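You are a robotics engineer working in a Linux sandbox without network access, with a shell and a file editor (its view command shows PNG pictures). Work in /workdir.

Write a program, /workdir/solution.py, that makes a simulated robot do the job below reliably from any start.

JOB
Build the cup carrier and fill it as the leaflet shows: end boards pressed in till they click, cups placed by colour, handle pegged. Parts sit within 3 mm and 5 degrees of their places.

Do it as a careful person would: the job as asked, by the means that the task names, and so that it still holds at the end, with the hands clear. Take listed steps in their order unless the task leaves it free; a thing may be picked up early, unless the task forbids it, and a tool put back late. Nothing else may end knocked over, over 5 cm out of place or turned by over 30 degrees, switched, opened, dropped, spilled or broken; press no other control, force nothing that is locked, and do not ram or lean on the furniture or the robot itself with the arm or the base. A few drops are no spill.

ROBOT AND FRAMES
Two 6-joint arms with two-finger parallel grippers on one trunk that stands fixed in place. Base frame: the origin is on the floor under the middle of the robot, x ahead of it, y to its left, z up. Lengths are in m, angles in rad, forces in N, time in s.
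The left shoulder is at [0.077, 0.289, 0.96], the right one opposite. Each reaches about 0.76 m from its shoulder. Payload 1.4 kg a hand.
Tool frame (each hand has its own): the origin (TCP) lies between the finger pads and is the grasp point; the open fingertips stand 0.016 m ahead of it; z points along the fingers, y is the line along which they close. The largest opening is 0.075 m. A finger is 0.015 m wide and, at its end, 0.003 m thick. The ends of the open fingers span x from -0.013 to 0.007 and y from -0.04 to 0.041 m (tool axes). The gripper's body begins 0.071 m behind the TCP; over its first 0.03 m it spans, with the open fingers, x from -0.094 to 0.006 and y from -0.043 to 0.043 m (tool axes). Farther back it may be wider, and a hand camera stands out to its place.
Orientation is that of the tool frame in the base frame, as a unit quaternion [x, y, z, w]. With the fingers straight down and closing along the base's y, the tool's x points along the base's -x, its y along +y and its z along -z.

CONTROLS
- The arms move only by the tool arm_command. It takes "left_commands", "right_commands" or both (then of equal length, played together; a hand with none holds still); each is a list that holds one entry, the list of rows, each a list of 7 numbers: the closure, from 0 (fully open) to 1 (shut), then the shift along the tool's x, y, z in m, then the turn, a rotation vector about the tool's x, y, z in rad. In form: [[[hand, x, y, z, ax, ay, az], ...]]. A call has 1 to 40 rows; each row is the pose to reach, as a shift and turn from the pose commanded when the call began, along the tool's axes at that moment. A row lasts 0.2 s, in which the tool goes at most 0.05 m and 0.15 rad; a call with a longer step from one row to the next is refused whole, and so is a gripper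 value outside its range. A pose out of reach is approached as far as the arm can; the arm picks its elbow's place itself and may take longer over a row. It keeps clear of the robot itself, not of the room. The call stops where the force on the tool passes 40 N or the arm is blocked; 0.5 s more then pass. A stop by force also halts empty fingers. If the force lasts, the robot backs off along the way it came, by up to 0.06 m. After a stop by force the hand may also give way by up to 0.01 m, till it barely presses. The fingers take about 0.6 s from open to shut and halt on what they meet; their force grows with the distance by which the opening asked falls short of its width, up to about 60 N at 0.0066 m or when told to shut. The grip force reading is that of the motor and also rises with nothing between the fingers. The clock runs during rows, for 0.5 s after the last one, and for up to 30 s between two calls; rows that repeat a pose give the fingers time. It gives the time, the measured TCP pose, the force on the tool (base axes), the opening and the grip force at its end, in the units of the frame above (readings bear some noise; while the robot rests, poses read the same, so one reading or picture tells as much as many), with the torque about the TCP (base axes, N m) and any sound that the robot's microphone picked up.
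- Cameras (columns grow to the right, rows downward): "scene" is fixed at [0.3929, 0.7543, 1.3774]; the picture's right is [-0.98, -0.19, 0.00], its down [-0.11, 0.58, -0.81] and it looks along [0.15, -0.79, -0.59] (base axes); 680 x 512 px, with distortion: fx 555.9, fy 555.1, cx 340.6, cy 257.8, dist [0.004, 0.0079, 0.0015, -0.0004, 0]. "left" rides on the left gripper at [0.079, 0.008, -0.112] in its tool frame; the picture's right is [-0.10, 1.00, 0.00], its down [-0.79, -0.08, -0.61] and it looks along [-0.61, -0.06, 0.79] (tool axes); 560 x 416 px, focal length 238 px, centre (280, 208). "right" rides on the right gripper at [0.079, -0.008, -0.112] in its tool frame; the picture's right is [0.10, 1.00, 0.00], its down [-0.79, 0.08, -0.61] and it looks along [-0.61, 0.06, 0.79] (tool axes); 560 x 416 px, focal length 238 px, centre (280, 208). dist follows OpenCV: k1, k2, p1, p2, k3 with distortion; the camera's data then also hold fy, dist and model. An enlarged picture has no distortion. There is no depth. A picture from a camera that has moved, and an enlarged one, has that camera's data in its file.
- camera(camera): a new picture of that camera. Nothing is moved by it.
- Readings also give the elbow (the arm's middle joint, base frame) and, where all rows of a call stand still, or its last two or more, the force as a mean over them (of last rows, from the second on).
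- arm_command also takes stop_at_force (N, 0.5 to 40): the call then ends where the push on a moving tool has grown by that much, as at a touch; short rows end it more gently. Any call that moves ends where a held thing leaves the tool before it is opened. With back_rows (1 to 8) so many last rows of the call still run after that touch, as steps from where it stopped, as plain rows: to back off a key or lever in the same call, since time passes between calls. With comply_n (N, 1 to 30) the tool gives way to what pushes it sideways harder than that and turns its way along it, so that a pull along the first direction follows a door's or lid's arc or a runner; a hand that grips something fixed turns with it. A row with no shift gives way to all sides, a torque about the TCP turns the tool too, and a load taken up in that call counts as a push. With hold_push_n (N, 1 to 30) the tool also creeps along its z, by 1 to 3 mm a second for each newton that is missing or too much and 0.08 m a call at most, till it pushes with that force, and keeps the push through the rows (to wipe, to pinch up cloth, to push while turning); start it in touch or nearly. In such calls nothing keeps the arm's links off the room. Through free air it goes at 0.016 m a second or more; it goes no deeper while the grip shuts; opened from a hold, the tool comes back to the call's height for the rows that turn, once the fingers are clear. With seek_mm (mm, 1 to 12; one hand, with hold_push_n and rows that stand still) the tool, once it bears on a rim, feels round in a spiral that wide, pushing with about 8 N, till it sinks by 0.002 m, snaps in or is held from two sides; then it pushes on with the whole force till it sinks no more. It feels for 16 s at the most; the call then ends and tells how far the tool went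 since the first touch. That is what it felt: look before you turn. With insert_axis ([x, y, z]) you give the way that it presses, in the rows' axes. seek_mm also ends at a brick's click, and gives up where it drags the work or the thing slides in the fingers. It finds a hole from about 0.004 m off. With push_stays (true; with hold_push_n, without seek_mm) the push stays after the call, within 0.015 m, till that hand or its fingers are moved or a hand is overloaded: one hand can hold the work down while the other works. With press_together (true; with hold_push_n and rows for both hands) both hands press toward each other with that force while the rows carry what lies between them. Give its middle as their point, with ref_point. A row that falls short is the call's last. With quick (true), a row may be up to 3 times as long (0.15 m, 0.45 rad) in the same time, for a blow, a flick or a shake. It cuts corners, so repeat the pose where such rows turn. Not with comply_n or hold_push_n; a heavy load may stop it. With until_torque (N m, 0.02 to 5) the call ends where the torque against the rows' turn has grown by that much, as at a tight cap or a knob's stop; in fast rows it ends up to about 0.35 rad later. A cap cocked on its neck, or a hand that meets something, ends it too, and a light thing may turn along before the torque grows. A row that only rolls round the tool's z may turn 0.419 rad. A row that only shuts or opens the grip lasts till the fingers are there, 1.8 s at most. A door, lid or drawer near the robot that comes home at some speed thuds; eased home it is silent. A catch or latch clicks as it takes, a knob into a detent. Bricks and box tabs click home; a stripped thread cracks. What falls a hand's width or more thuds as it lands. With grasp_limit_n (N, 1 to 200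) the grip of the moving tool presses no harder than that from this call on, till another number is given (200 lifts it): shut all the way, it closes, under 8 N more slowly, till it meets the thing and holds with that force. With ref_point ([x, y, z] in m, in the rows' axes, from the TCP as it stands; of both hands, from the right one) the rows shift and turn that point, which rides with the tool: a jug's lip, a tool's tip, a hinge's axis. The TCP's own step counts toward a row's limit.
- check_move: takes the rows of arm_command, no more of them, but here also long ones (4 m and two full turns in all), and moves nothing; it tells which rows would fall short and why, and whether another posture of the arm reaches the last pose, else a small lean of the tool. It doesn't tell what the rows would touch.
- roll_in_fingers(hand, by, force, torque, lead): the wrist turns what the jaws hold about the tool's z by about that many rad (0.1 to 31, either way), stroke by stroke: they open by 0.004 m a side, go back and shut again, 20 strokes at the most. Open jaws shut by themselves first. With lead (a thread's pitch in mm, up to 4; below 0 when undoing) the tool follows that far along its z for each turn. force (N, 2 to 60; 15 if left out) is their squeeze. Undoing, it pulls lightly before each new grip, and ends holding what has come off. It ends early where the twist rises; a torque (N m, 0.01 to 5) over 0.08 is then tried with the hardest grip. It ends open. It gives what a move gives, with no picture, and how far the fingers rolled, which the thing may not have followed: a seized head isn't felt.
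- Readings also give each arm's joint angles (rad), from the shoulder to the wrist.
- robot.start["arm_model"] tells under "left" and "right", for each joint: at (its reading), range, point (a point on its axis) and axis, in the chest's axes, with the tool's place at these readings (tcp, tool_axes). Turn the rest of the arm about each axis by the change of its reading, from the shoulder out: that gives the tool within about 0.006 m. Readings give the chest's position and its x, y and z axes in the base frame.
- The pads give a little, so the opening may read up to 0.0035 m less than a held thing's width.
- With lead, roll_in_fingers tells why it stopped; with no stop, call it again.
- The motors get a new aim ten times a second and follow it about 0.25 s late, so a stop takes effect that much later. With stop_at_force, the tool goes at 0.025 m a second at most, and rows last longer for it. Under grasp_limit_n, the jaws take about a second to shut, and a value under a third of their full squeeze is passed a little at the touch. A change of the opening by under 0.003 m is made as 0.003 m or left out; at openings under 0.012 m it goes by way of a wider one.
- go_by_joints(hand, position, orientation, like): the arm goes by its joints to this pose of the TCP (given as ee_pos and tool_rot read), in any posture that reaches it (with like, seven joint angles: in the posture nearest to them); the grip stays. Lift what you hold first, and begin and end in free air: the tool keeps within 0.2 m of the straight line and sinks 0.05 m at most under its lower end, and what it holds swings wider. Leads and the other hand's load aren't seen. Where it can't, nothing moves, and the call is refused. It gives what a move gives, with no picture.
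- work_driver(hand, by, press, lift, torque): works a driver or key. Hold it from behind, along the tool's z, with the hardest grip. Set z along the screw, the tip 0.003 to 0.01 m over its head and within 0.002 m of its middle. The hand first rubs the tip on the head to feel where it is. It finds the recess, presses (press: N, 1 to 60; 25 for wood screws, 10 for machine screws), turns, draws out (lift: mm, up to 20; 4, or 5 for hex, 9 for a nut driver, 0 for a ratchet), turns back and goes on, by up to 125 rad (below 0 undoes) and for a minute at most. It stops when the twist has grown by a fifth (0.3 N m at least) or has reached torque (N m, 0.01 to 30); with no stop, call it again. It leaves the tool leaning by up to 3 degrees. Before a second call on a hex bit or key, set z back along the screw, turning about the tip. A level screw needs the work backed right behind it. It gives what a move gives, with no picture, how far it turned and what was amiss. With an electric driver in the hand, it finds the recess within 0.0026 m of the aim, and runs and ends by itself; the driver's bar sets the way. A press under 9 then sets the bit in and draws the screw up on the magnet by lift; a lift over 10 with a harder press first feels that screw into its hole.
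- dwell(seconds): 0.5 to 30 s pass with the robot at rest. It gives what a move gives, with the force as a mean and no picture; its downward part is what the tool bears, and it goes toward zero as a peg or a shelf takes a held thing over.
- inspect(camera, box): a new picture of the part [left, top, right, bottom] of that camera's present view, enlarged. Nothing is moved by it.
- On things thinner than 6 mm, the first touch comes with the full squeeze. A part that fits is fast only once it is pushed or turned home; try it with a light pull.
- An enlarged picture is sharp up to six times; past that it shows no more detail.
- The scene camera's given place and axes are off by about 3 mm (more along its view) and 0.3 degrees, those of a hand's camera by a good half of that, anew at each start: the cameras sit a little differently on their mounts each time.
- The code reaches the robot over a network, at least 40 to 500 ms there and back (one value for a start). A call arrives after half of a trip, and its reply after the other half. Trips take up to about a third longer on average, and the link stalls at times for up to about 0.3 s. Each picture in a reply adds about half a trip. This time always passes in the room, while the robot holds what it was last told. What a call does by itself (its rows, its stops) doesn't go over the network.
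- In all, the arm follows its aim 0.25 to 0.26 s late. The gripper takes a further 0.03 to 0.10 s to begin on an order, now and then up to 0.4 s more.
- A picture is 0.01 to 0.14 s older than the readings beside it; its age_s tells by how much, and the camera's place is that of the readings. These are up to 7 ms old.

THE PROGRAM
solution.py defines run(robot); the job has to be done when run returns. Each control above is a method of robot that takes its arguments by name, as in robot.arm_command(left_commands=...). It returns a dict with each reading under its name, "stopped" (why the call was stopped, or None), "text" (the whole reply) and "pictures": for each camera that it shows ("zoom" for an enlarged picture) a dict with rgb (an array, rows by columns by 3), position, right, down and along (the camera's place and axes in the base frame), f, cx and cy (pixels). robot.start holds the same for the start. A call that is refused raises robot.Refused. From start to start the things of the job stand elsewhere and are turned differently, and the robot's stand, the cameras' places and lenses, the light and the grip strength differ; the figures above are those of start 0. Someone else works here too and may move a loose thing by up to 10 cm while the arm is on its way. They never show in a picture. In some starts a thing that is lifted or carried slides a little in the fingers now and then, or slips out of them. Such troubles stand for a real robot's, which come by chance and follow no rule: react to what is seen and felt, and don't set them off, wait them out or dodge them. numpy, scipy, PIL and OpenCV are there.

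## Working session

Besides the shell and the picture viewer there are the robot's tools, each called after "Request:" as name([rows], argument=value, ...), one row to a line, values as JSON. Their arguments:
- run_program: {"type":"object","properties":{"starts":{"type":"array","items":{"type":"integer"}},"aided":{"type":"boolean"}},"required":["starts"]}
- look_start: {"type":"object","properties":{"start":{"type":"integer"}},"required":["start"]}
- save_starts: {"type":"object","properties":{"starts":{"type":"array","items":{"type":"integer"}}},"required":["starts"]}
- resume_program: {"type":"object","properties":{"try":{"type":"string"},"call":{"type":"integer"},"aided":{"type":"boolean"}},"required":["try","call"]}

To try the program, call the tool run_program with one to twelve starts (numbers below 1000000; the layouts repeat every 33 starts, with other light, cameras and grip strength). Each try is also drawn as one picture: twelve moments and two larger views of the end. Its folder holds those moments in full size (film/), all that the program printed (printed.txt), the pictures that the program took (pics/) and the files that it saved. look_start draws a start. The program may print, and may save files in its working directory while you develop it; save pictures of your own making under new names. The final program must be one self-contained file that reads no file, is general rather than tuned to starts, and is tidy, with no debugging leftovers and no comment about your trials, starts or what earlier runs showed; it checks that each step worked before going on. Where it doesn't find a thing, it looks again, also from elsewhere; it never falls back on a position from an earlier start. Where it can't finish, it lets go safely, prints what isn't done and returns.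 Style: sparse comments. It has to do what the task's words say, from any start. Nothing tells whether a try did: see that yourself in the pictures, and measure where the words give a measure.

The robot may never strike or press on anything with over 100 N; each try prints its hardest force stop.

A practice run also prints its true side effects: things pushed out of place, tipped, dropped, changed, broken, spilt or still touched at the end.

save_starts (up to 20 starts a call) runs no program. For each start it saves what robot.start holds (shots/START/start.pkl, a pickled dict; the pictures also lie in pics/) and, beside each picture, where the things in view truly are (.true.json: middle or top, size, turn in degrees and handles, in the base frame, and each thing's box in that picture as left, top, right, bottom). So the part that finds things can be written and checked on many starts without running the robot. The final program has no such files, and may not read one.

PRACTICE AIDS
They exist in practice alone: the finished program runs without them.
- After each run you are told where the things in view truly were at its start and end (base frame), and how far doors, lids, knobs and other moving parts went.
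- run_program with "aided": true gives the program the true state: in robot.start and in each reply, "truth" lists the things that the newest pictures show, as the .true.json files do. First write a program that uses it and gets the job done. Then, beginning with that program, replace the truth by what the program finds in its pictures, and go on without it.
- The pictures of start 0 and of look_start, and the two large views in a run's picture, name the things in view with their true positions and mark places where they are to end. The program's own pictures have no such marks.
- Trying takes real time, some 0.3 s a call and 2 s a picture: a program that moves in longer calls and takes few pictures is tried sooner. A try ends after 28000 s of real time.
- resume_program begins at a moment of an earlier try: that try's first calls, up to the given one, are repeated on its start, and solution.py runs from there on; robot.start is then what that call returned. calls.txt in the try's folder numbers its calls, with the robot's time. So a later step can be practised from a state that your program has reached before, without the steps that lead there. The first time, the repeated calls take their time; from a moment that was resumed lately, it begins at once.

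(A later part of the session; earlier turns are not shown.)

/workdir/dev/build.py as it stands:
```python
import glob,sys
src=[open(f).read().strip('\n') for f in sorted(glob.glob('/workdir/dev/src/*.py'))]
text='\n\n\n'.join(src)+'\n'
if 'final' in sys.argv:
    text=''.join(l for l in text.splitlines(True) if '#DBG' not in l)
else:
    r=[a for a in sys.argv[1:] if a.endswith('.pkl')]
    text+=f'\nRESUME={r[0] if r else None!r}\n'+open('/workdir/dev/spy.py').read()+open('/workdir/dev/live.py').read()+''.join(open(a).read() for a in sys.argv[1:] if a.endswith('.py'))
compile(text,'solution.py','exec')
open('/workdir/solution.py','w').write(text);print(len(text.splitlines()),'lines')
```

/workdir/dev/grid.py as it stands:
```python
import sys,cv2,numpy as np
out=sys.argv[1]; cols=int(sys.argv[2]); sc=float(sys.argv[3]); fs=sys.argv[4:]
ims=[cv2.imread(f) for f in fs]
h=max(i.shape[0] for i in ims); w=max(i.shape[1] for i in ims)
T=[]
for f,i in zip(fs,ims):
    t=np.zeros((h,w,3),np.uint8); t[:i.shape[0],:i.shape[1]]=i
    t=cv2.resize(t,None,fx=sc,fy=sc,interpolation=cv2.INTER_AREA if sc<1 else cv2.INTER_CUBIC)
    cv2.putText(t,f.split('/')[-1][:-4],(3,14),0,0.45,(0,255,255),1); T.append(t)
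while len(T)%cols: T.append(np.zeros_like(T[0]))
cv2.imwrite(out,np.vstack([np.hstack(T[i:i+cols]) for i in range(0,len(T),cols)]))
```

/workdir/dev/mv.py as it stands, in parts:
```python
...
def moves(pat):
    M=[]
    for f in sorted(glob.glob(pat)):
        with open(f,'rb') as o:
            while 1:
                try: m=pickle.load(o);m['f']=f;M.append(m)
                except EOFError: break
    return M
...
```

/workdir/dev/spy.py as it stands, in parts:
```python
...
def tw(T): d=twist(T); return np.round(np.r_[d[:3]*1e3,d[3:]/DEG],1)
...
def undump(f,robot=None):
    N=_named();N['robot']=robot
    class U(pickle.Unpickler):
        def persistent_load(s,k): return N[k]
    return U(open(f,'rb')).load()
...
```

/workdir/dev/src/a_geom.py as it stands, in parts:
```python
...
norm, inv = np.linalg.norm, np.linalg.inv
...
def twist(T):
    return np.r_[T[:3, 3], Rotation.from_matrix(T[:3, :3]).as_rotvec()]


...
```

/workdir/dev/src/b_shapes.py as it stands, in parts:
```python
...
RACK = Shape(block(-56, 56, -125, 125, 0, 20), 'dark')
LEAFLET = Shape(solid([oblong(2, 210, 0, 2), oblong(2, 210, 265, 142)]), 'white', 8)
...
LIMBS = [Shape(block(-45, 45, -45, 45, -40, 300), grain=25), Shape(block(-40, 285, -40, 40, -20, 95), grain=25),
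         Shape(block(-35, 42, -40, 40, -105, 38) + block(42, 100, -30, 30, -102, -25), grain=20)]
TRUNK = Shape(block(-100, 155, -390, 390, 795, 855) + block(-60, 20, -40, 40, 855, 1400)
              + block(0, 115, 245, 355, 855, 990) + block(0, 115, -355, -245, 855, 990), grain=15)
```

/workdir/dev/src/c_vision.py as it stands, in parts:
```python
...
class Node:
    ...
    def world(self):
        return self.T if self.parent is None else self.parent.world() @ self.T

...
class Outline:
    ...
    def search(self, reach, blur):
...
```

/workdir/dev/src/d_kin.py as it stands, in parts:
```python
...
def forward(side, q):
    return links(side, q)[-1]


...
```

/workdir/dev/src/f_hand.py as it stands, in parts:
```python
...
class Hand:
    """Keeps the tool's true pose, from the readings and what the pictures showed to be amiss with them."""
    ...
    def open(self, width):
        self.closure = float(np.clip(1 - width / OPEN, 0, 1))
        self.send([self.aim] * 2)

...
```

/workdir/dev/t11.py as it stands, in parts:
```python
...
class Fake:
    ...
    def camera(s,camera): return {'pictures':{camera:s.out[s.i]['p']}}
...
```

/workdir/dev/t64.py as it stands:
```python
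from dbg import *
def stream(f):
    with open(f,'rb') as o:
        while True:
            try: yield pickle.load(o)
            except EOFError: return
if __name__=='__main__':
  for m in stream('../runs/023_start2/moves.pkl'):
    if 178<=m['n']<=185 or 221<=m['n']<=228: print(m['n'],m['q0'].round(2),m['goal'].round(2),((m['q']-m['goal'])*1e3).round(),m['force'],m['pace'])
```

View /workdir/runs/023_start2/film.png

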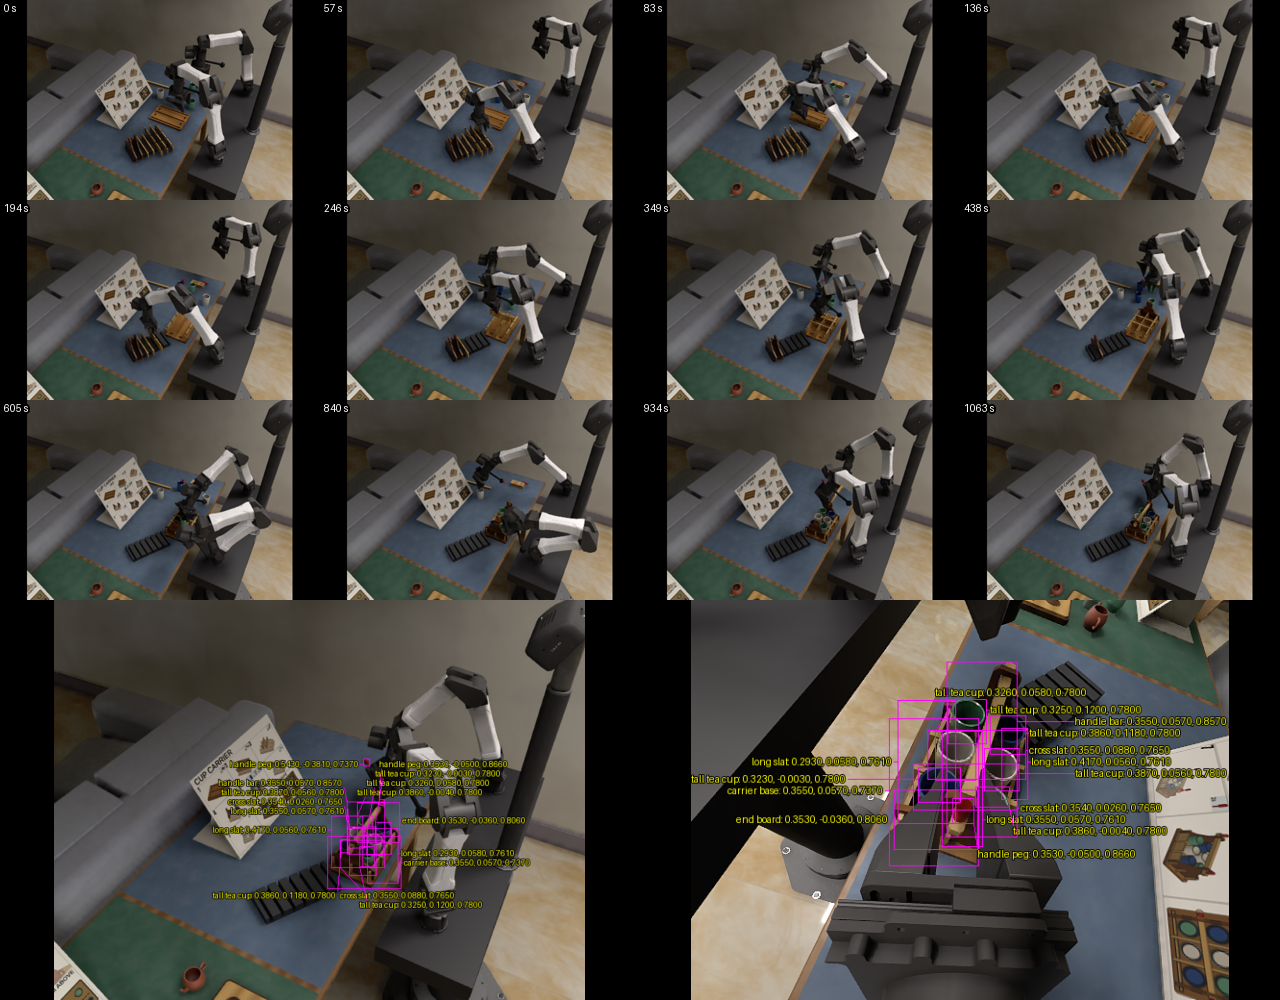

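```bash
cd /workdir/dev; cat > t66.py <<'E'
from t64 import *
for f in sorted(glob.glob('../runs/023_*/moves.pkl')):
  M=[m for m in stream(f) if m['free'] and m['goal'][3]>1.33 and (('start2/' in f and m['side']==1) or m['goal'][2]<.85)]
  for m in M:
    e=m['q']-m['goal']
    print(f.split('/')[2],m['n'],m['side'],m['goal'].round(2),(e*1e3).round(),m['load'],forward(m['side'],m['q'])[:3,3].round(3))
job,n=undump('../runs/023_start2/ck0171.pkl')
print([ (t.name,tw(t.world())) for t in job.things if t.shape in(LEAFLET,RACK)],job.hands[0].offsets)
E
python t66.py | head -70
```

```text
023_start0 356 -1 [ 0.56  0.67  0.72  1.46  1.43 -0.78] [ -3.  20. -12.  12.  -4.   3.] green cup [ 0.448 -0.064  1.022]
023_start0 475 -1 [ 0.74  0.54  0.75  1.46  1.45 -0.61] [-2.  3.  7.  3. -4.  3.] white cup [ 0.384 -0.013  1.074]
023_start0 516 -1 [ 0.66  0.84  0.58  1.4   1.53 -0.17] [-3. 18.  1.  5. -4.  2.] white cup [ 0.444 -0.007  0.98 ]
023_start0 519 1 [-0.02  0.59  0.65  1.42  0.65 -1.14] [  4. -10.  20. -11.   5.   1.] None [0.519 0.2   1.126]
023_start0 577 1 [-0.01  0.66  0.82  1.39  0.7  -1.16] [ 1.  0.  6. -1. -1. -1.] None [0.521 0.204 1.041]
023_start10 163 1 [0.61 0.94 0.81 1.34 1.6  0.76] [ -5.  -4.  16. -14.  -5.  -8.] cross slat [0.427 0.013 0.887]
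023_start12 165 1 [0.58 0.82 0.6  1.5  1.62 0.7 ] [ -2. -11.   8. -11.   3.  -0.] None [0.44  0.027 0.993]
023_start12 348 -1 [ 0.77  0.58  0.69  1.33  1.36 -0.38] [-5.  7.  4. -1.  4.  3.] green cup [0.385 0.04  1.079]
023_start12 383 -1 [ 0.57  0.71  0.64  1.44  1.48 -0.61] [  1. -11.  26.  -0.  -5.   4.] green cup [ 0.455 -0.056  1.031]
023_start12 415 -1 [ 0.55  0.83  0.81  1.34  1.46 -0.63] [-1. -1. -4.  1.  0.  0.] None [ 0.461 -0.063  0.935]
023_start12 508 1 [ 0.35  0.25  0.7   1.44  1.48 -0.16] [ -1.  -5. -11.   1.   0.  -4.] None [0.414 0.163 1.206]
023_start12 591 1 [ 0.59  0.93  0.64  1.43  1.53 -0.06] [ 1. -2. 10. -5. -0.  0.] None [0.446 0.038 0.933]
023_start15 125 1 [ 0.77  0.94  0.68  1.49  1.52 -0.93] [-0.  8. -3.  2. -0.  2.] long slat [ 0.412 -0.002  0.918]
023_start15 306 -1 [ 0.68  0.58  0.66  1.5   1.64 -0.8 ] [ -5.  14. -13.   9.  -4.   2.] green cup [ 0.433 -0.059  1.084]
023_start15 433 1 [ 0.05  1.06  0.64  1.35  0.77 -1.11] [-5.  1.  2. -8.  7. -1.] None [0.556 0.185 0.894]
023_start15 463 -1 [ 0.8   0.67  0.66  1.5   1.52 -0.42] [-2. -3. 19. -2. -3. -2.] white cup [0.375 0.007 1.037]
023_start15 533 -1 [ 0.33  0.92  0.6   1.48  0.69 -1.48] [  1. -23.  38. -36.  10.  10.] None [ 0.5   -0.043  0.981]
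023_start16 464 -1 [ 0.57  0.81  0.62  1.49  1.41 -0.57] [-4.  1. 10. -4. -2. -1.] green cup [ 0.447 -0.051  0.988]
023_start16 512 -1 [ 0.75  0.5   0.79  1.44  1.4  -0.65] [-1.  6. 12.  3. -1. -1.] white cup [ 0.374 -0.008  1.077]
023_start16 548 -1 [ 0.58  0.9   0.57  1.42  0.76 -1.28] [-5.  3. 13. -1.  9.  1.] blue cup [0.435 0.051 0.989]
023_start16 592 -1 [ 0.59  0.83  0.6   1.35  0.73 -1.26] [  1. -17.  13. -16.  -1.  -0.] None [0.433 0.065 1.028]
023_start16 633 1 [ 0.16  0.86  0.56  1.44  0.56 -1.61] [ 4. -2. -0. -4.  6.  0.] None [0.546 0.104 1.034]
023_start2 118 -1 [ 0.24  1.07  0.69  1.38  0.82 -1.14] [-1. -6. 13. -9.  6.  8.] None [ 0.51  -0.105  0.875]
023_start2 182 1 [ 0.05  0.86  0.54  1.46  1.64 -0.5 ] [   0.   10.  -10. -128.   -4.    6.] cross slat [0.573 0.304 0.995]
023_start2 184 1 [0.64 0.88 0.93 1.34 1.49 0.63] [ 0. -0.  5. 16.  5.  3.] cross slat [0.385 0.012 0.892]
023_start2 190 1 [0.64 0.88 0.92 1.36 1.49 0.63] [-2.  3. 17. -9.  1. -0.] cross slat [0.388 0.011 0.891]
023_start2 225 1 [-0.22  0.71  0.55  1.46  1.69  0.8 ] [  -0.  -11.   -3. -104.   -4.    1.] end board [0.551 0.399 1.074]
023_start2 227 1 [-0.23  0.71  0.56  1.47  1.69  0.8 ] [  -2.   -1.    3. -102.   -3.    2.] end board [0.549 0.402 1.06 ]
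023_start2 261 1 [ 0.91  0.7   0.86  1.34  1.46 -0.65] [-0. -7.  5. -6. -1. -1.] None [ 0.347 -0.056  0.983]
023_start2 262 1 [-0.08  0.84  0.83  1.38  1.57 -0.63] [  2.   7. -28.   2.  -0.  -1.] None [0.514 0.363 0.934]
023_start2 309 1 [-0.6   0.18  1.55  1.41  1.57 -0.6 ] [-3. -6.  4. -1.  1. -3.] None [0.279 0.481 1.001]
023_start2 312 1 [ 0.29  1.01  0.88  1.39  0.64 -1.58] [ -2.   2. -10. -32.   5.   2.] None [0.484 0.062 0.874]
023_start2 345 1 [-0.6   0.18  1.55  1.41  1.57 -0.6 ] [ 3.  1.  1. 15. -3. -3.] None [0.278 0.477 1.   ]
023_start2 385 -1 [ 0.76  0.74  0.74  1.48  1.54 -0.23] [-1. 10. -7.  8. -2.  2.] green cup [ 0.382 -0.003  0.991]
023_start2 418 1 [-0.6   0.18  1.55  1.41  1.57 -0.6 ] [ 1. -3.  6. -9.  2.  1.] None [0.281 0.481 0.999]
023_start2 419 -1 [ 0.74  0.91  0.56  1.39  0.82 -1.22] [-3. 13. -0. -1.  9.  0.] blue cup [0.389 0.106 0.982]
023_start2 421 1 [ 0.08  0.85  0.92  1.36  1.03 -1.08] [  1.   7. -10.  -8.   1.   6.] None [0.51  0.212 0.907]
023_start2 472 -1 [ 0.73  0.86  0.58  1.34  0.79 -1.2 ] [  2.  10. -27.  16.  -3.  -4.] None [0.386 0.114 1.015]
023_start2 480 -1 [ 0.94  0.6   0.61  1.5   1.52 -0.3 ] [ 0.  3.  6.  2. -7.  0.] white cup [0.321 0.053 1.08 ]
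023_start2 571 1 [ 1.09  0.09  0.91  1.37  1.41 -0.17] [-5. -7. 16. -8. -8. -6.] None [ 0.207 -0.022  1.202]
023_start2 572 1 [0.72 0.04 1.3  1.36 1.85 0.67] [ 4. -7. -3.  3. -1. -1.] None [0.317 0.097 1.107]
023_start7 43 1 [ 0.78  1.02  0.68  1.35  1.52 -0.73] [-1.  1.  0. -1.  3.  3.] long slat [ 0.421 -0.025  0.885]
023_start7 429 -1 [ 0.66  0.84  0.61  1.44  0.98 -1.17] [-4.  5. -5.  2.  8.  3.] blue cup [0.417 0.047 0.991]
023_start7 467 -1 [ 0.7   0.87  0.63  1.4   1.06 -1.14] [-1. -4. -8. -2. -3. -3.] None [0.415 0.06  0.977]
023_start7 580 -1 [0.71 0.79 0.65 1.48 1.57 0.12] [-8.  0. 11.  1. -5. -5.] white cup [ 0.403 -0.006  0.991]
023_start7 607 -1 [0.7  0.79 0.73 1.42 1.57 0.12] [ 1. -6.  3. -8. -1. -1.] None [0.403 0.    0.973]
023_start8 121 1 [ 0.76  0.92  0.73  1.47  1.54 -0.55] [-1.  6. -4.  5. -4.  6.] long slat [0.397 0.007 0.919]
023_start9 265 1 [0.82 0.76 0.59 1.49 1.76 0.86] [-1. -1. 18. -5. -0.  2.] end board [ 0.38  -0.045  1.019]
023_start9 351 1 [1.04 0.88 0.79 1.46 1.52 1.54] [-5. -5.  0. -5. -8. -4.] None [ 0.258 -0.135  0.926]
023_start9 394 -1 [ 0.68  0.74  0.74  1.44  1.49 -0.49] [-3.  3.  8.  2. -3. -1.] green cup [ 0.415 -0.021  0.989]
023_start9 468 -1 [ 0.86  0.58  0.66  1.5   1.47 -0.57] [ -1.  16. -21.  19.  -1.   2.] white cup [0.35  0.026 1.078]
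023_start9 503 -1 [ 0.78  0.81  0.63  1.36  1.56 -0.14] [ -1.  24. -29.  18.  -2.   1.] white cup [0.409 0.038 0.989]
023_start9 505 1 [-0.1   0.37  0.74  1.5   0.7  -1.73] [  4.  18. -16.   9.   7.   3.] None [0.494 0.243 1.182]
[('rack', array([459.6, 308.8, 730. ,  -0. ,   0. , -31.4])), ('leaflet', array([687.7,  63.8, 730. ,  -0. ,  -0. ,   0.5]))] [-0.0234  0.0134  0.004   0.0786 -0.0046 -0.0169]
```

```bash
cd /workdir/dev; cat > exp31.py <<'E'
def run(robot):
    h=Hand.__new__(Hand)
    r=robot.dwell(seconds=1)
    print(r['text'])
    cv2.imwrite('scene.png',robot.camera(camera='scene')['pictures']['scene']['rgb'][...,::-1])
    cv2.imwrite('right.png',robot.camera(camera='right')['pictures']['right']['rgb'][...,::-1])
    for k in range(3):
        r=robot.arm_command(left_commands=[[[1,0,0,0,0,0,0]]*3]);print([l for l in r['text'].splitlines() if l.startswith(('left_j','left_ft'))])
E
python build.py exp31.py
```

```text
2284 lines
```

Request:
resume_program(try="023_start2", call=225)

```text
start 2: the program ran to its end; ended at 383 s after 6 calls; force stops 0; side effects: cc end0 is still touched; picture: runs/025_start2/film.png
truly, at the start (base frame, m): carrier base middle [0.465, 0.016, 0.737], turned -1.0 degrees; long slat middle [0.45, 0.268, 0.761], turned -32.0 degrees; long slat middle [0.431, 0.238, 0.761], turned -32.0 degrees; long slat middle [0.412, 0.208, 0.761], turned -32.0 degrees; cross slat middle [0.489, 0.329, 0.757], turned -122.0 degrees; cross slat middle [0.47, 0.299, 0.757], turned -122.0 degrees; tall tea cup middle [0.376, -0.133, 0.766], turned 67.0 degrees; tall tea cup middle [0.44, -0.297, 0.766], turned -127.0 degrees; tall tea cup middle [0.304, -0.221, 0.766], turned -29.0 degrees; tall tea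 cup middle [0.615, -0.135, 0.766], turned 18.0 degrees; tall tea cup middle [0.485, -0.156, 0.766], turned -154.0 degrees; tall tea cup middle [0.524, -0.274, 0.766], turned -10.0 degrees; handle bar middle [0.711, -0.251, 0.738], turned -178.0 degrees; handle peg middle [0.391, -0.443, 0.737], turned -105.0 degrees; handle peg middle [0.543, -0.381, 0.737], turned 47.0 degrees; end board middle [0.528, 0.39, 0.805], turned -122.0 degrees
truly, at the end (base frame, m): carrier base middle [0.356, 0.056, 0.737], turned -91.0 degrees; long slat middle [0.356, 0.056, 0.761], turned -91.0 degrees; long slat middle [0.294, 0.057, 0.761], turned -91.0 degrees; long slat middle [0.418, 0.056, 0.761], turned -91.0 degrees; cross slat middle [0.355, 0.025, 0.765], turned -91.0 degrees; cross slat middle [0.356, 0.087, 0.765], turned -91.0 degrees; tall tea cup middle [0.376, -0.133, 0.766], turned 67.0 degrees; tall tea cup middle [0.44, -0.297, 0.766], turned -127.0 degrees; tall tea cup middle [0.304, -0.221, 0.766], turned -29.0 degrees; tall tea cup middle [0.485, -0.156, 0.766], turned -154.0 degrees; tall tea cup middle [0.524, -0.274, 0.766], turned -10.0 degrees; handle bar middle [0.711, -0.251, 0.738], turned -178.0 degrees; handle peg middle [0.391, -0.443, 0.737], turned -105.0 degrees; handle peg middle [0.543, -0.381, 0.737], turned 47.0 degrees; end board middle [0.564, 0.398, 1.012], turned -121.0 degrees; end board middle [0.507, 0.36, 0.805], turned -123.0 degrees
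time_s: 379.4
left_ee_pos: [0.5508, 0.4003, 1.0751]
left_tool_rot: [-0.484, 0.831, -0.024, 0.272]
left_ft_force: [-2.6, -0.8, -3.4]
left_mean force: [-2.4, -0.56, -3.16]
left_ft_torque: [0.07, -0.22, 0.04]
left_grip_width: 0.0371
left_gripper_force: 57.2
left_joint angles: [-0.227, 0.696, 0.0, 0.545, 1.358, 1.681, 0.796]
left_elbow: [0.2439, 0.3429, 1.163]
right_ee_pos: [0.281, -0.4807, 0.9992]
right_tool_rot: [0.001, 1.0, 0.0, 0.003]
right_ft_force: [2.2, 0.0, 0.9]
right_mean force: [1.46, -0.45, 0.33]
right_ft_torque: [-0.02, 0.0, -0.02]
right_grip_width: 0.0749
right_gripper_force: 0.0
right_joint angles: [-0.6, 0.183, 0.0, 1.548, 1.407, 1.567, -0.599]
right_elbow: [0.1161, -0.338, 1.2199]
chest position: [-0.0001, -0.0001, 0.9598]
chest axes: [[1.0, 0.0, 0.0], [0.0, 1.0, 0.0], [0.0, 0.0, 1.0]]
['left_ft_force: [-2.7, -1.4, -2.9]', 'left_ft_torque: [0.08, -0.24, 0.01]', 'left_joint angles: [-0.229, 0.696, 0.0, 0.545, 1.358, 1.681, 0.796]']
['left_ft_force: [-2.2, -0.3, -3.1]', 'left_ft_torque: [0.04, -0.25, -0.02]', 'left_joint angles: [-0.229, 0.696, 0.0, 0.545, 1.358, 1.681, 0.796]']
['left_ft_force: [-2.1, 0.5, -3.9]', 'left_ft_torque: [0.08, -0.21, 0.01]', 'left_joint angles: [-0.229, 0.696, 0.0, 0.545, 1.358, 1.681, 0.796]']
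```

```bash
cd /workdir/dev; cat > exp31.py <<'E'
def run(robot):
    q=np.array([-0.22,0.71,0.55,1.46,1.69,0.8]);aim=forward(1,q)
    for d in ([0,0,0,-.04,0,0],[0,0,0,-.08,0,0],[0,0,0,-.12,0,0],[0,0,0,-.16,0,0],[0,0,0,-.08,0,0],[0,0,0,0,0,0],[0,0,0,.05,0,0],[0,-.05,.1,0,0,0],[0,-.1,.2,0,0,0],[0,-.15,.3,0,0,0],[0,-.2,.4,0,0,0]):
        T=forward(1,q+d)
        r=robot.arm_command(left_commands=[[[1,*(twist(inv(aim)@T)*s).tolist()] for s in(.25,.5,.75,1,1)]]);aim=T
        print((q+d).round(2),[l for l in r['text'].splitlines() if l.startswith(('left_j','left_ft','left h'))])
E
python build.py exp31.py; python grid.py v/a.png 2 1 ../runs/025_start2/scene.png ../runs/025_start2/right.png
```

```text
2282 lines
```

Request:
resume_program(try="023_start2", call=225)

```text
start 2: the program ran to its end; ended at 395 s after 11 calls; force stops 0; side effects: cc end0 is still touched; picture: runs/026_start2/film.png
truly, at the start (base frame, m): carrier base middle [0.465, 0.016, 0.737], turned -1.0 degrees; long slat middle [0.45, 0.268, 0.761], turned -32.0 degrees; long slat middle [0.431, 0.238, 0.761], turned -32.0 degrees; long slat middle [0.412, 0.208, 0.761], turned -32.0 degrees; cross slat middle [0.489, 0.329, 0.757], turned -122.0 degrees; cross slat middle [0.47, 0.299, 0.757], turned -122.0 degrees; tall tea cup middle [0.376, -0.133, 0.766], turned 67.0 degrees; tall tea cup middle [0.44, -0.297, 0.766], turned -127.0 degrees; tall tea cup middle [0.304, -0.221, 0.766], turned -29.0 degrees; tall tea cup middle [0.615, -0.135, 0.766], turned 18.0 degrees; tall tea cup middle [0.485, -0.156, 0.766], turned -154.0 degrees; tall tea cup middle [0.524, -0.274, 0.766], turned -10.0 degrees; handle bar middle [0.711, -0.251, 0.738], turned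 -178.0 degrees; handle peg middle [0.391, -0.443, 0.737], turned -105.0 degrees; handle peg middle [0.543, -0.381, 0.737], turned 47.0 degrees; end board middle [0.528, 0.39, 0.805], turned -122.0 degrees
truly, at the end (base frame, m): carrier base middle [0.356, 0.056, 0.737], turned -91.0 degrees; long slat middle [0.356, 0.056, 0.761], turned -91.0 degrees; long slat middle [0.294, 0.057, 0.761], turned -91.0 degrees; long slat middle [0.418, 0.056, 0.761], turned -91.0 degrees; cross slat middle [0.355, 0.025, 0.765], turned -91.0 degrees; cross slat middle [0.356, 0.087, 0.765], turned -91.0 degrees; tall tea cup middle [0.376, -0.133, 0.766], turned 67.0 degrees; tall tea cup middle [0.44, -0.297, 0.766], turned -127.0 degrees; tall tea cup middle [0.304, -0.221, 0.766], turned -29.0 degrees; tall tea cup middle [0.485, -0.156, 0.766], turned -154.0 degrees; tall tea cup middle [0.524, -0.274, 0.766], turned -10.0 degrees; handle bar middle [0.711, -0.251, 0.738], turned -178.0 degrees; handle peg middle [0.391, -0.443, 0.737], turned -105.0 degrees; handle peg middle [0.543, -0.381, 0.737], turned 47.0 degrees; end board middle [0.469, 0.378, 0.979], turned -122.0 degrees; end board middle [0.507, 0.36, 0.805], turned -123.0 degrees
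[-0.22  0.71  0.55  1.42  1.69  0.8 ] ['left_ft_force: [-1.5, -0.1, -3.0]', 'left_ft_torque: [0.05, -0.18, 0.03]', 'left_joint angles: [-0.229, 0.705, 0.0, 0.525, 1.346, 1.681, 0.796]']
[-0.22  0.71  0.55  1.38  1.69  0.8 ] ['left_ft_force: [2.3, -0.3, 0.8]', 'left_ft_torque: [0.0, -0.07, 0.01]', 'left_joint angles: [-0.229, 0.712, 0.0, 0.546, 1.36, 1.679, 0.796]']
[-0.22  0.71  0.55  1.34  1.69  0.8 ] ['left_ft_force: [-0.9, 0.0, -2.4]', 'left_ft_torque: [-0.01, -0.07, -0.03]', 'left_joint angles: [-0.229, 0.702, 0.0, 0.527, 1.34, 1.679, 0.796]']
[-0.22  0.71  0.55  1.3   1.69  0.8 ] ['left_ft_force: [-2.1, -0.1, -2.3]', 'left_ft_torque: [-0.01, -0.01, -0.04]', 'left_joint angles: [-0.229, 0.7, 0.0, 0.527, 1.323, 1.677, 0.796]']
[-0.22  0.71  0.55  1.38  1.69  0.8 ] ['left_ft_force: [1.4, -0.6, -0.1]', 'left_ft_torque: [0.05, -0.1, 0.02]', 'left_joint angles: [-0.229, 0.709, 0.0, 0.527, 1.353, 1.677, 0.796]']
[-0.22  0.71  0.55  1.46  1.69  0.8 ] ['left_ft_force: [1.5, 0.5, -1.3]', 'left_ft_torque: [0.05, -0.22, 0.02]', 'left_joint angles: [-0.23, 0.712, 0.0, 0.531, 1.36, 1.679, 0.796]']
[-0.22  0.71  0.55  1.51  1.69  0.8 ] ['left_ft_force: [-2.5, -0.1, -4.1]', 'left_ft_torque: [0.09, -0.3, 0.03]', 'left_joint angles: [-0.23, 0.695, 0.0, 0.552, 1.363, 1.679, 0.796]']
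[-0.22  0.66  0.65  1.46  1.69  0.8 ] ['left_ft_force: [1.1, 0.3, -1.5]', 'left_ft_torque: [0.02, -0.17, -0.02]', 'left_joint angles: [-0.229, 0.665, 0.0, 0.642, 1.395, 1.679, 0.796]']
[-0.22  0.61  0.75  1.46  1.69  0.8 ] ['left_ft_force: [0.8, 0.3, -0.5]', 'left_ft_torque: [0.02, -0.12, 0.0]', 'left_joint angles: [-0.23, 0.613, 0.0, 0.749, 1.415, 1.679, 0.796]']
[-0.22  0.56  0.85  1.46  1.69  0.8 ] ['left_ft_force: [2.1, -0.4, 0.0]', 'left_ft_torque: [0.04, -0.05, -0.02]', 'left_joint angles: [-0.23, 0.565, 0.0, 0.838, 1.429, 1.679, 0.796]']
[-0.22  0.51  0.95  1.46  1.69  0.8 ] ['left_ft_force: [1.4, 0.4, 0.6]', 'left_ft_torque: [0.01, -0.06, -0.02]', 'left_joint angles: [-0.23, 0.517, 0.0, 0.932, 1.442, 1.681, 0.796]']
```

View /workdir/dev/v/a.png

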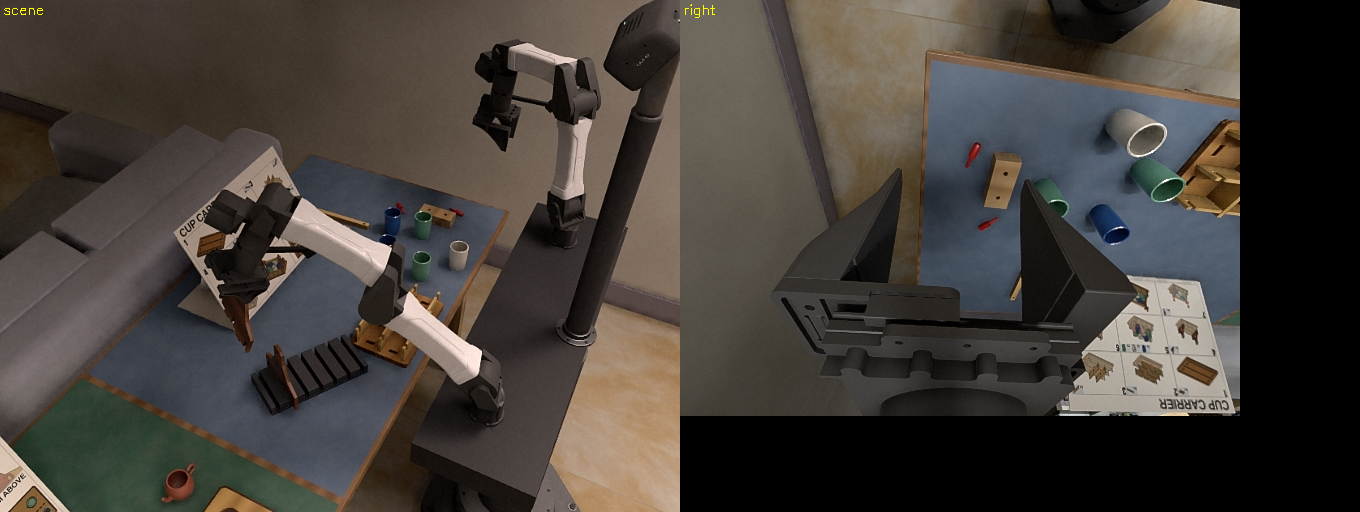

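```bash
cd /workdir/dev
cat > t67.py <<'E'
import glob,re,numpy as np
for f in sorted(glob.glob('../runs/02[23]_*/log.txt')):
    name=None;last=None;out=[];n=0
    for l in open(f):
        if ' PLAN ' in l: name=' '.join(l.split('PLAN ')[1].split()[:2]);g=re.search(r'\[(.*?)\]',l)[1].split()
        if ' shut ' in l: last=np.zeros(6);n+=1
        if 'left the tool' in l: out.append(f'{l.split()[0]} {name} {g[0]},{g[2]},{g[4]} OUT')
        if ' seen ' in l and last is not None:
            v=np.array(re.findall(r'\[(.*?)\]',l)[-1].split(),float)
            if not v.any(): continue
            if np.abs((v-last)[[0,2]]).max()>5 or abs(v-last)[4]>4: out.append(f'{l.split()[0]} {name} {(v-last)[[0,2,4]].round(1)}')
            last=v
    print(f.split('/')[2],n,'grips:','; '.join(out)[:420])
E
python t67.py; cd ../runs; for s in 1 4 10 15; do grep -B4 -m1 "left the tool" 023_start$s/log.txt | cut -c1-170; echo; done
```

```text
022_start0 9 grips: 
022_start1 26 grips: 217 cross slat [ 0.9 11.6  0.2]; 220 cross slat [ -1.  -11.4  -0.2]; 838 peg right [-5.6 -0.2 26.5]; 845 peg right [-6.   6.6 40.7]; 855 peg right [0.  1.7 9.6]; 956 peg left [-7.7  2.3 40.5]; 963 peg left [  8.6  -3.4 -37.3]; 1079 peg left [  7.2   4.2 -40.1]; 1085 peg left [ 0.3 -2.  -6.8]; 1090 peg left [-5.2 -3.6 44.6]; 1252 peg left [-0.9  0.2 -4.7]
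022_start12 2 grips: 73 long slat [ 2.4 11.7 -5.1]
022_start15 19 grips: 187 long slat [-3.9  7.8  0.4]; 192 long slat [-1.  -7.7 -5.4]; 220 cross slat [1.1 5.1 0. ]; 697 handle bar [-4.4  4.3  9.8]; 707 handle bar [-2.7  5.  -0.1]; 820 peg right [-4.   8.8 -0.6]
022_start16 17 grips: 
022_start5 27 grips: 198 cross slat [4.2 5.9 1.2]; 888 peg right [ 3.   0.5 -5.3]
023_start0 17 grips: 150 long slat [2.7 5.2 0.2]
023_start1 14 grips: 130 long slat [0.3 5.6 0.2]; 161 cross slat [0.4 5.4 0.5]; 207 cross slat -45.1,47.,128. OUT
023_start10 5 grips: 75 long slat [ 2.7  5.7 -0.5]; 201 cross slat -45.1,47.,128. OUT
023_start12 20 grips: 79 long slat [-0.9  6.1 -0.6]; 299 blue cup [-0.4 -5.2 -0.5]
023_start15 17 grips: 269 end board [ 1.7  6.6 -0.8]; 345 green cup -4.5,72.9,146. OUT; 345 green cup -4.5,72.9,146. OUT
023_start16 24 grips: 
023_start2 16 grips: 132 long slat [-5.8  1.2  0.3]; 188 cross slat [-6.2  1.9 32. ]; 195 cross slat [  6.6  -1.3 -32. ]; 629 peg right [ 1.5 -0.3 -4.6]
023_start4 10 grips: 101 long slat -4.8,45.3,160. OUT
023_start6 5 grips: 152 cross slat [2.1 5.6 0.6]
023_start7 19 grips: 170 cross slat [ 1.5  5.3 -0.3]; 435 blue cup [-2.3 -6.  -3.9]
023_start8 6 grips: 
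023_start9 21 grips: 690 peg right [-10.7   2.9  -1.5]; 709 peg right [-9.9  5.8 -0.8]; 728 peg right [-10.1   3.   -0.9]
202 379s at [-0.2 -0.7  0.3  0.   0.1  0.1]
203 381s shut 0.0068 [ 0.1 -0.6  0.3  0.2  0.1  0.1]
204 384s travel right [0, 1, 0]
205 390s travel left [1, 2, 2]
207 396s    reply left stopped in row 11 (left hand): the held thing left the tool; the commanded pose is now the measured one

97 174s watch 1.7 1265 [ 0.0957  0.2277 -0.1703]
97 174s travel right [0, 1, 0]
100 179s look [1.4, 2.9] [0.73, 0.8] 11 [ 0.7  1.  -0.1  0.3  0.7 -0.1] [ 0.7  0.1  1.5 -0.5 -0.   0.2] [1.12, 1.12] 0.72 [0.57, 0.81]
100 179s      seen [ 1.   0.6 32.5 -1.2 -0.2 -0.1] [-0.7  0.3  0.4] [ 0.8 -0.8  3.1  0.9 -0.6 -0.3]
101 181s    reply left stopped in row 5 (left hand): the held thing left the tool; the commanded pose is now the measured one

197 348s at [-0.6 -1.5 -0.1  0.2 -0.2  0.1]
198 350s shut 0.0067 [-0.1 -1.8  0.   0.1 -0.1  0.2]
199 353s travel right [0, 1, 0]
200 360s travel left [1, 2, 2]
201 363s    reply left stopped in row 4 (left hand): the held thing left the tool; the commanded pose is now the measured one

340 615s look [1.7] [0.83] 7 [-0.2  2.4  2.5 -0.5  0.5  0.2] [1.26, 1.26] 0.85 [0.85]
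342 617s look [2.5] [0.83] 0 [-0.1 -0.1  0.3 -0.  -0.   0. ] [1.25, 1.25] 0.84 [0.84]
343 620s at [-1.1  0.7 -0.9  0.1 -0.  -0. ]
344 622s shut 0.0476 [-0.4  0.3 -0.2  0.1 -0.1 -0.2]
345 624s    reply right stopped in row 7 (right hand): the held thing left the tool; the commanded pose is now the measured one
```

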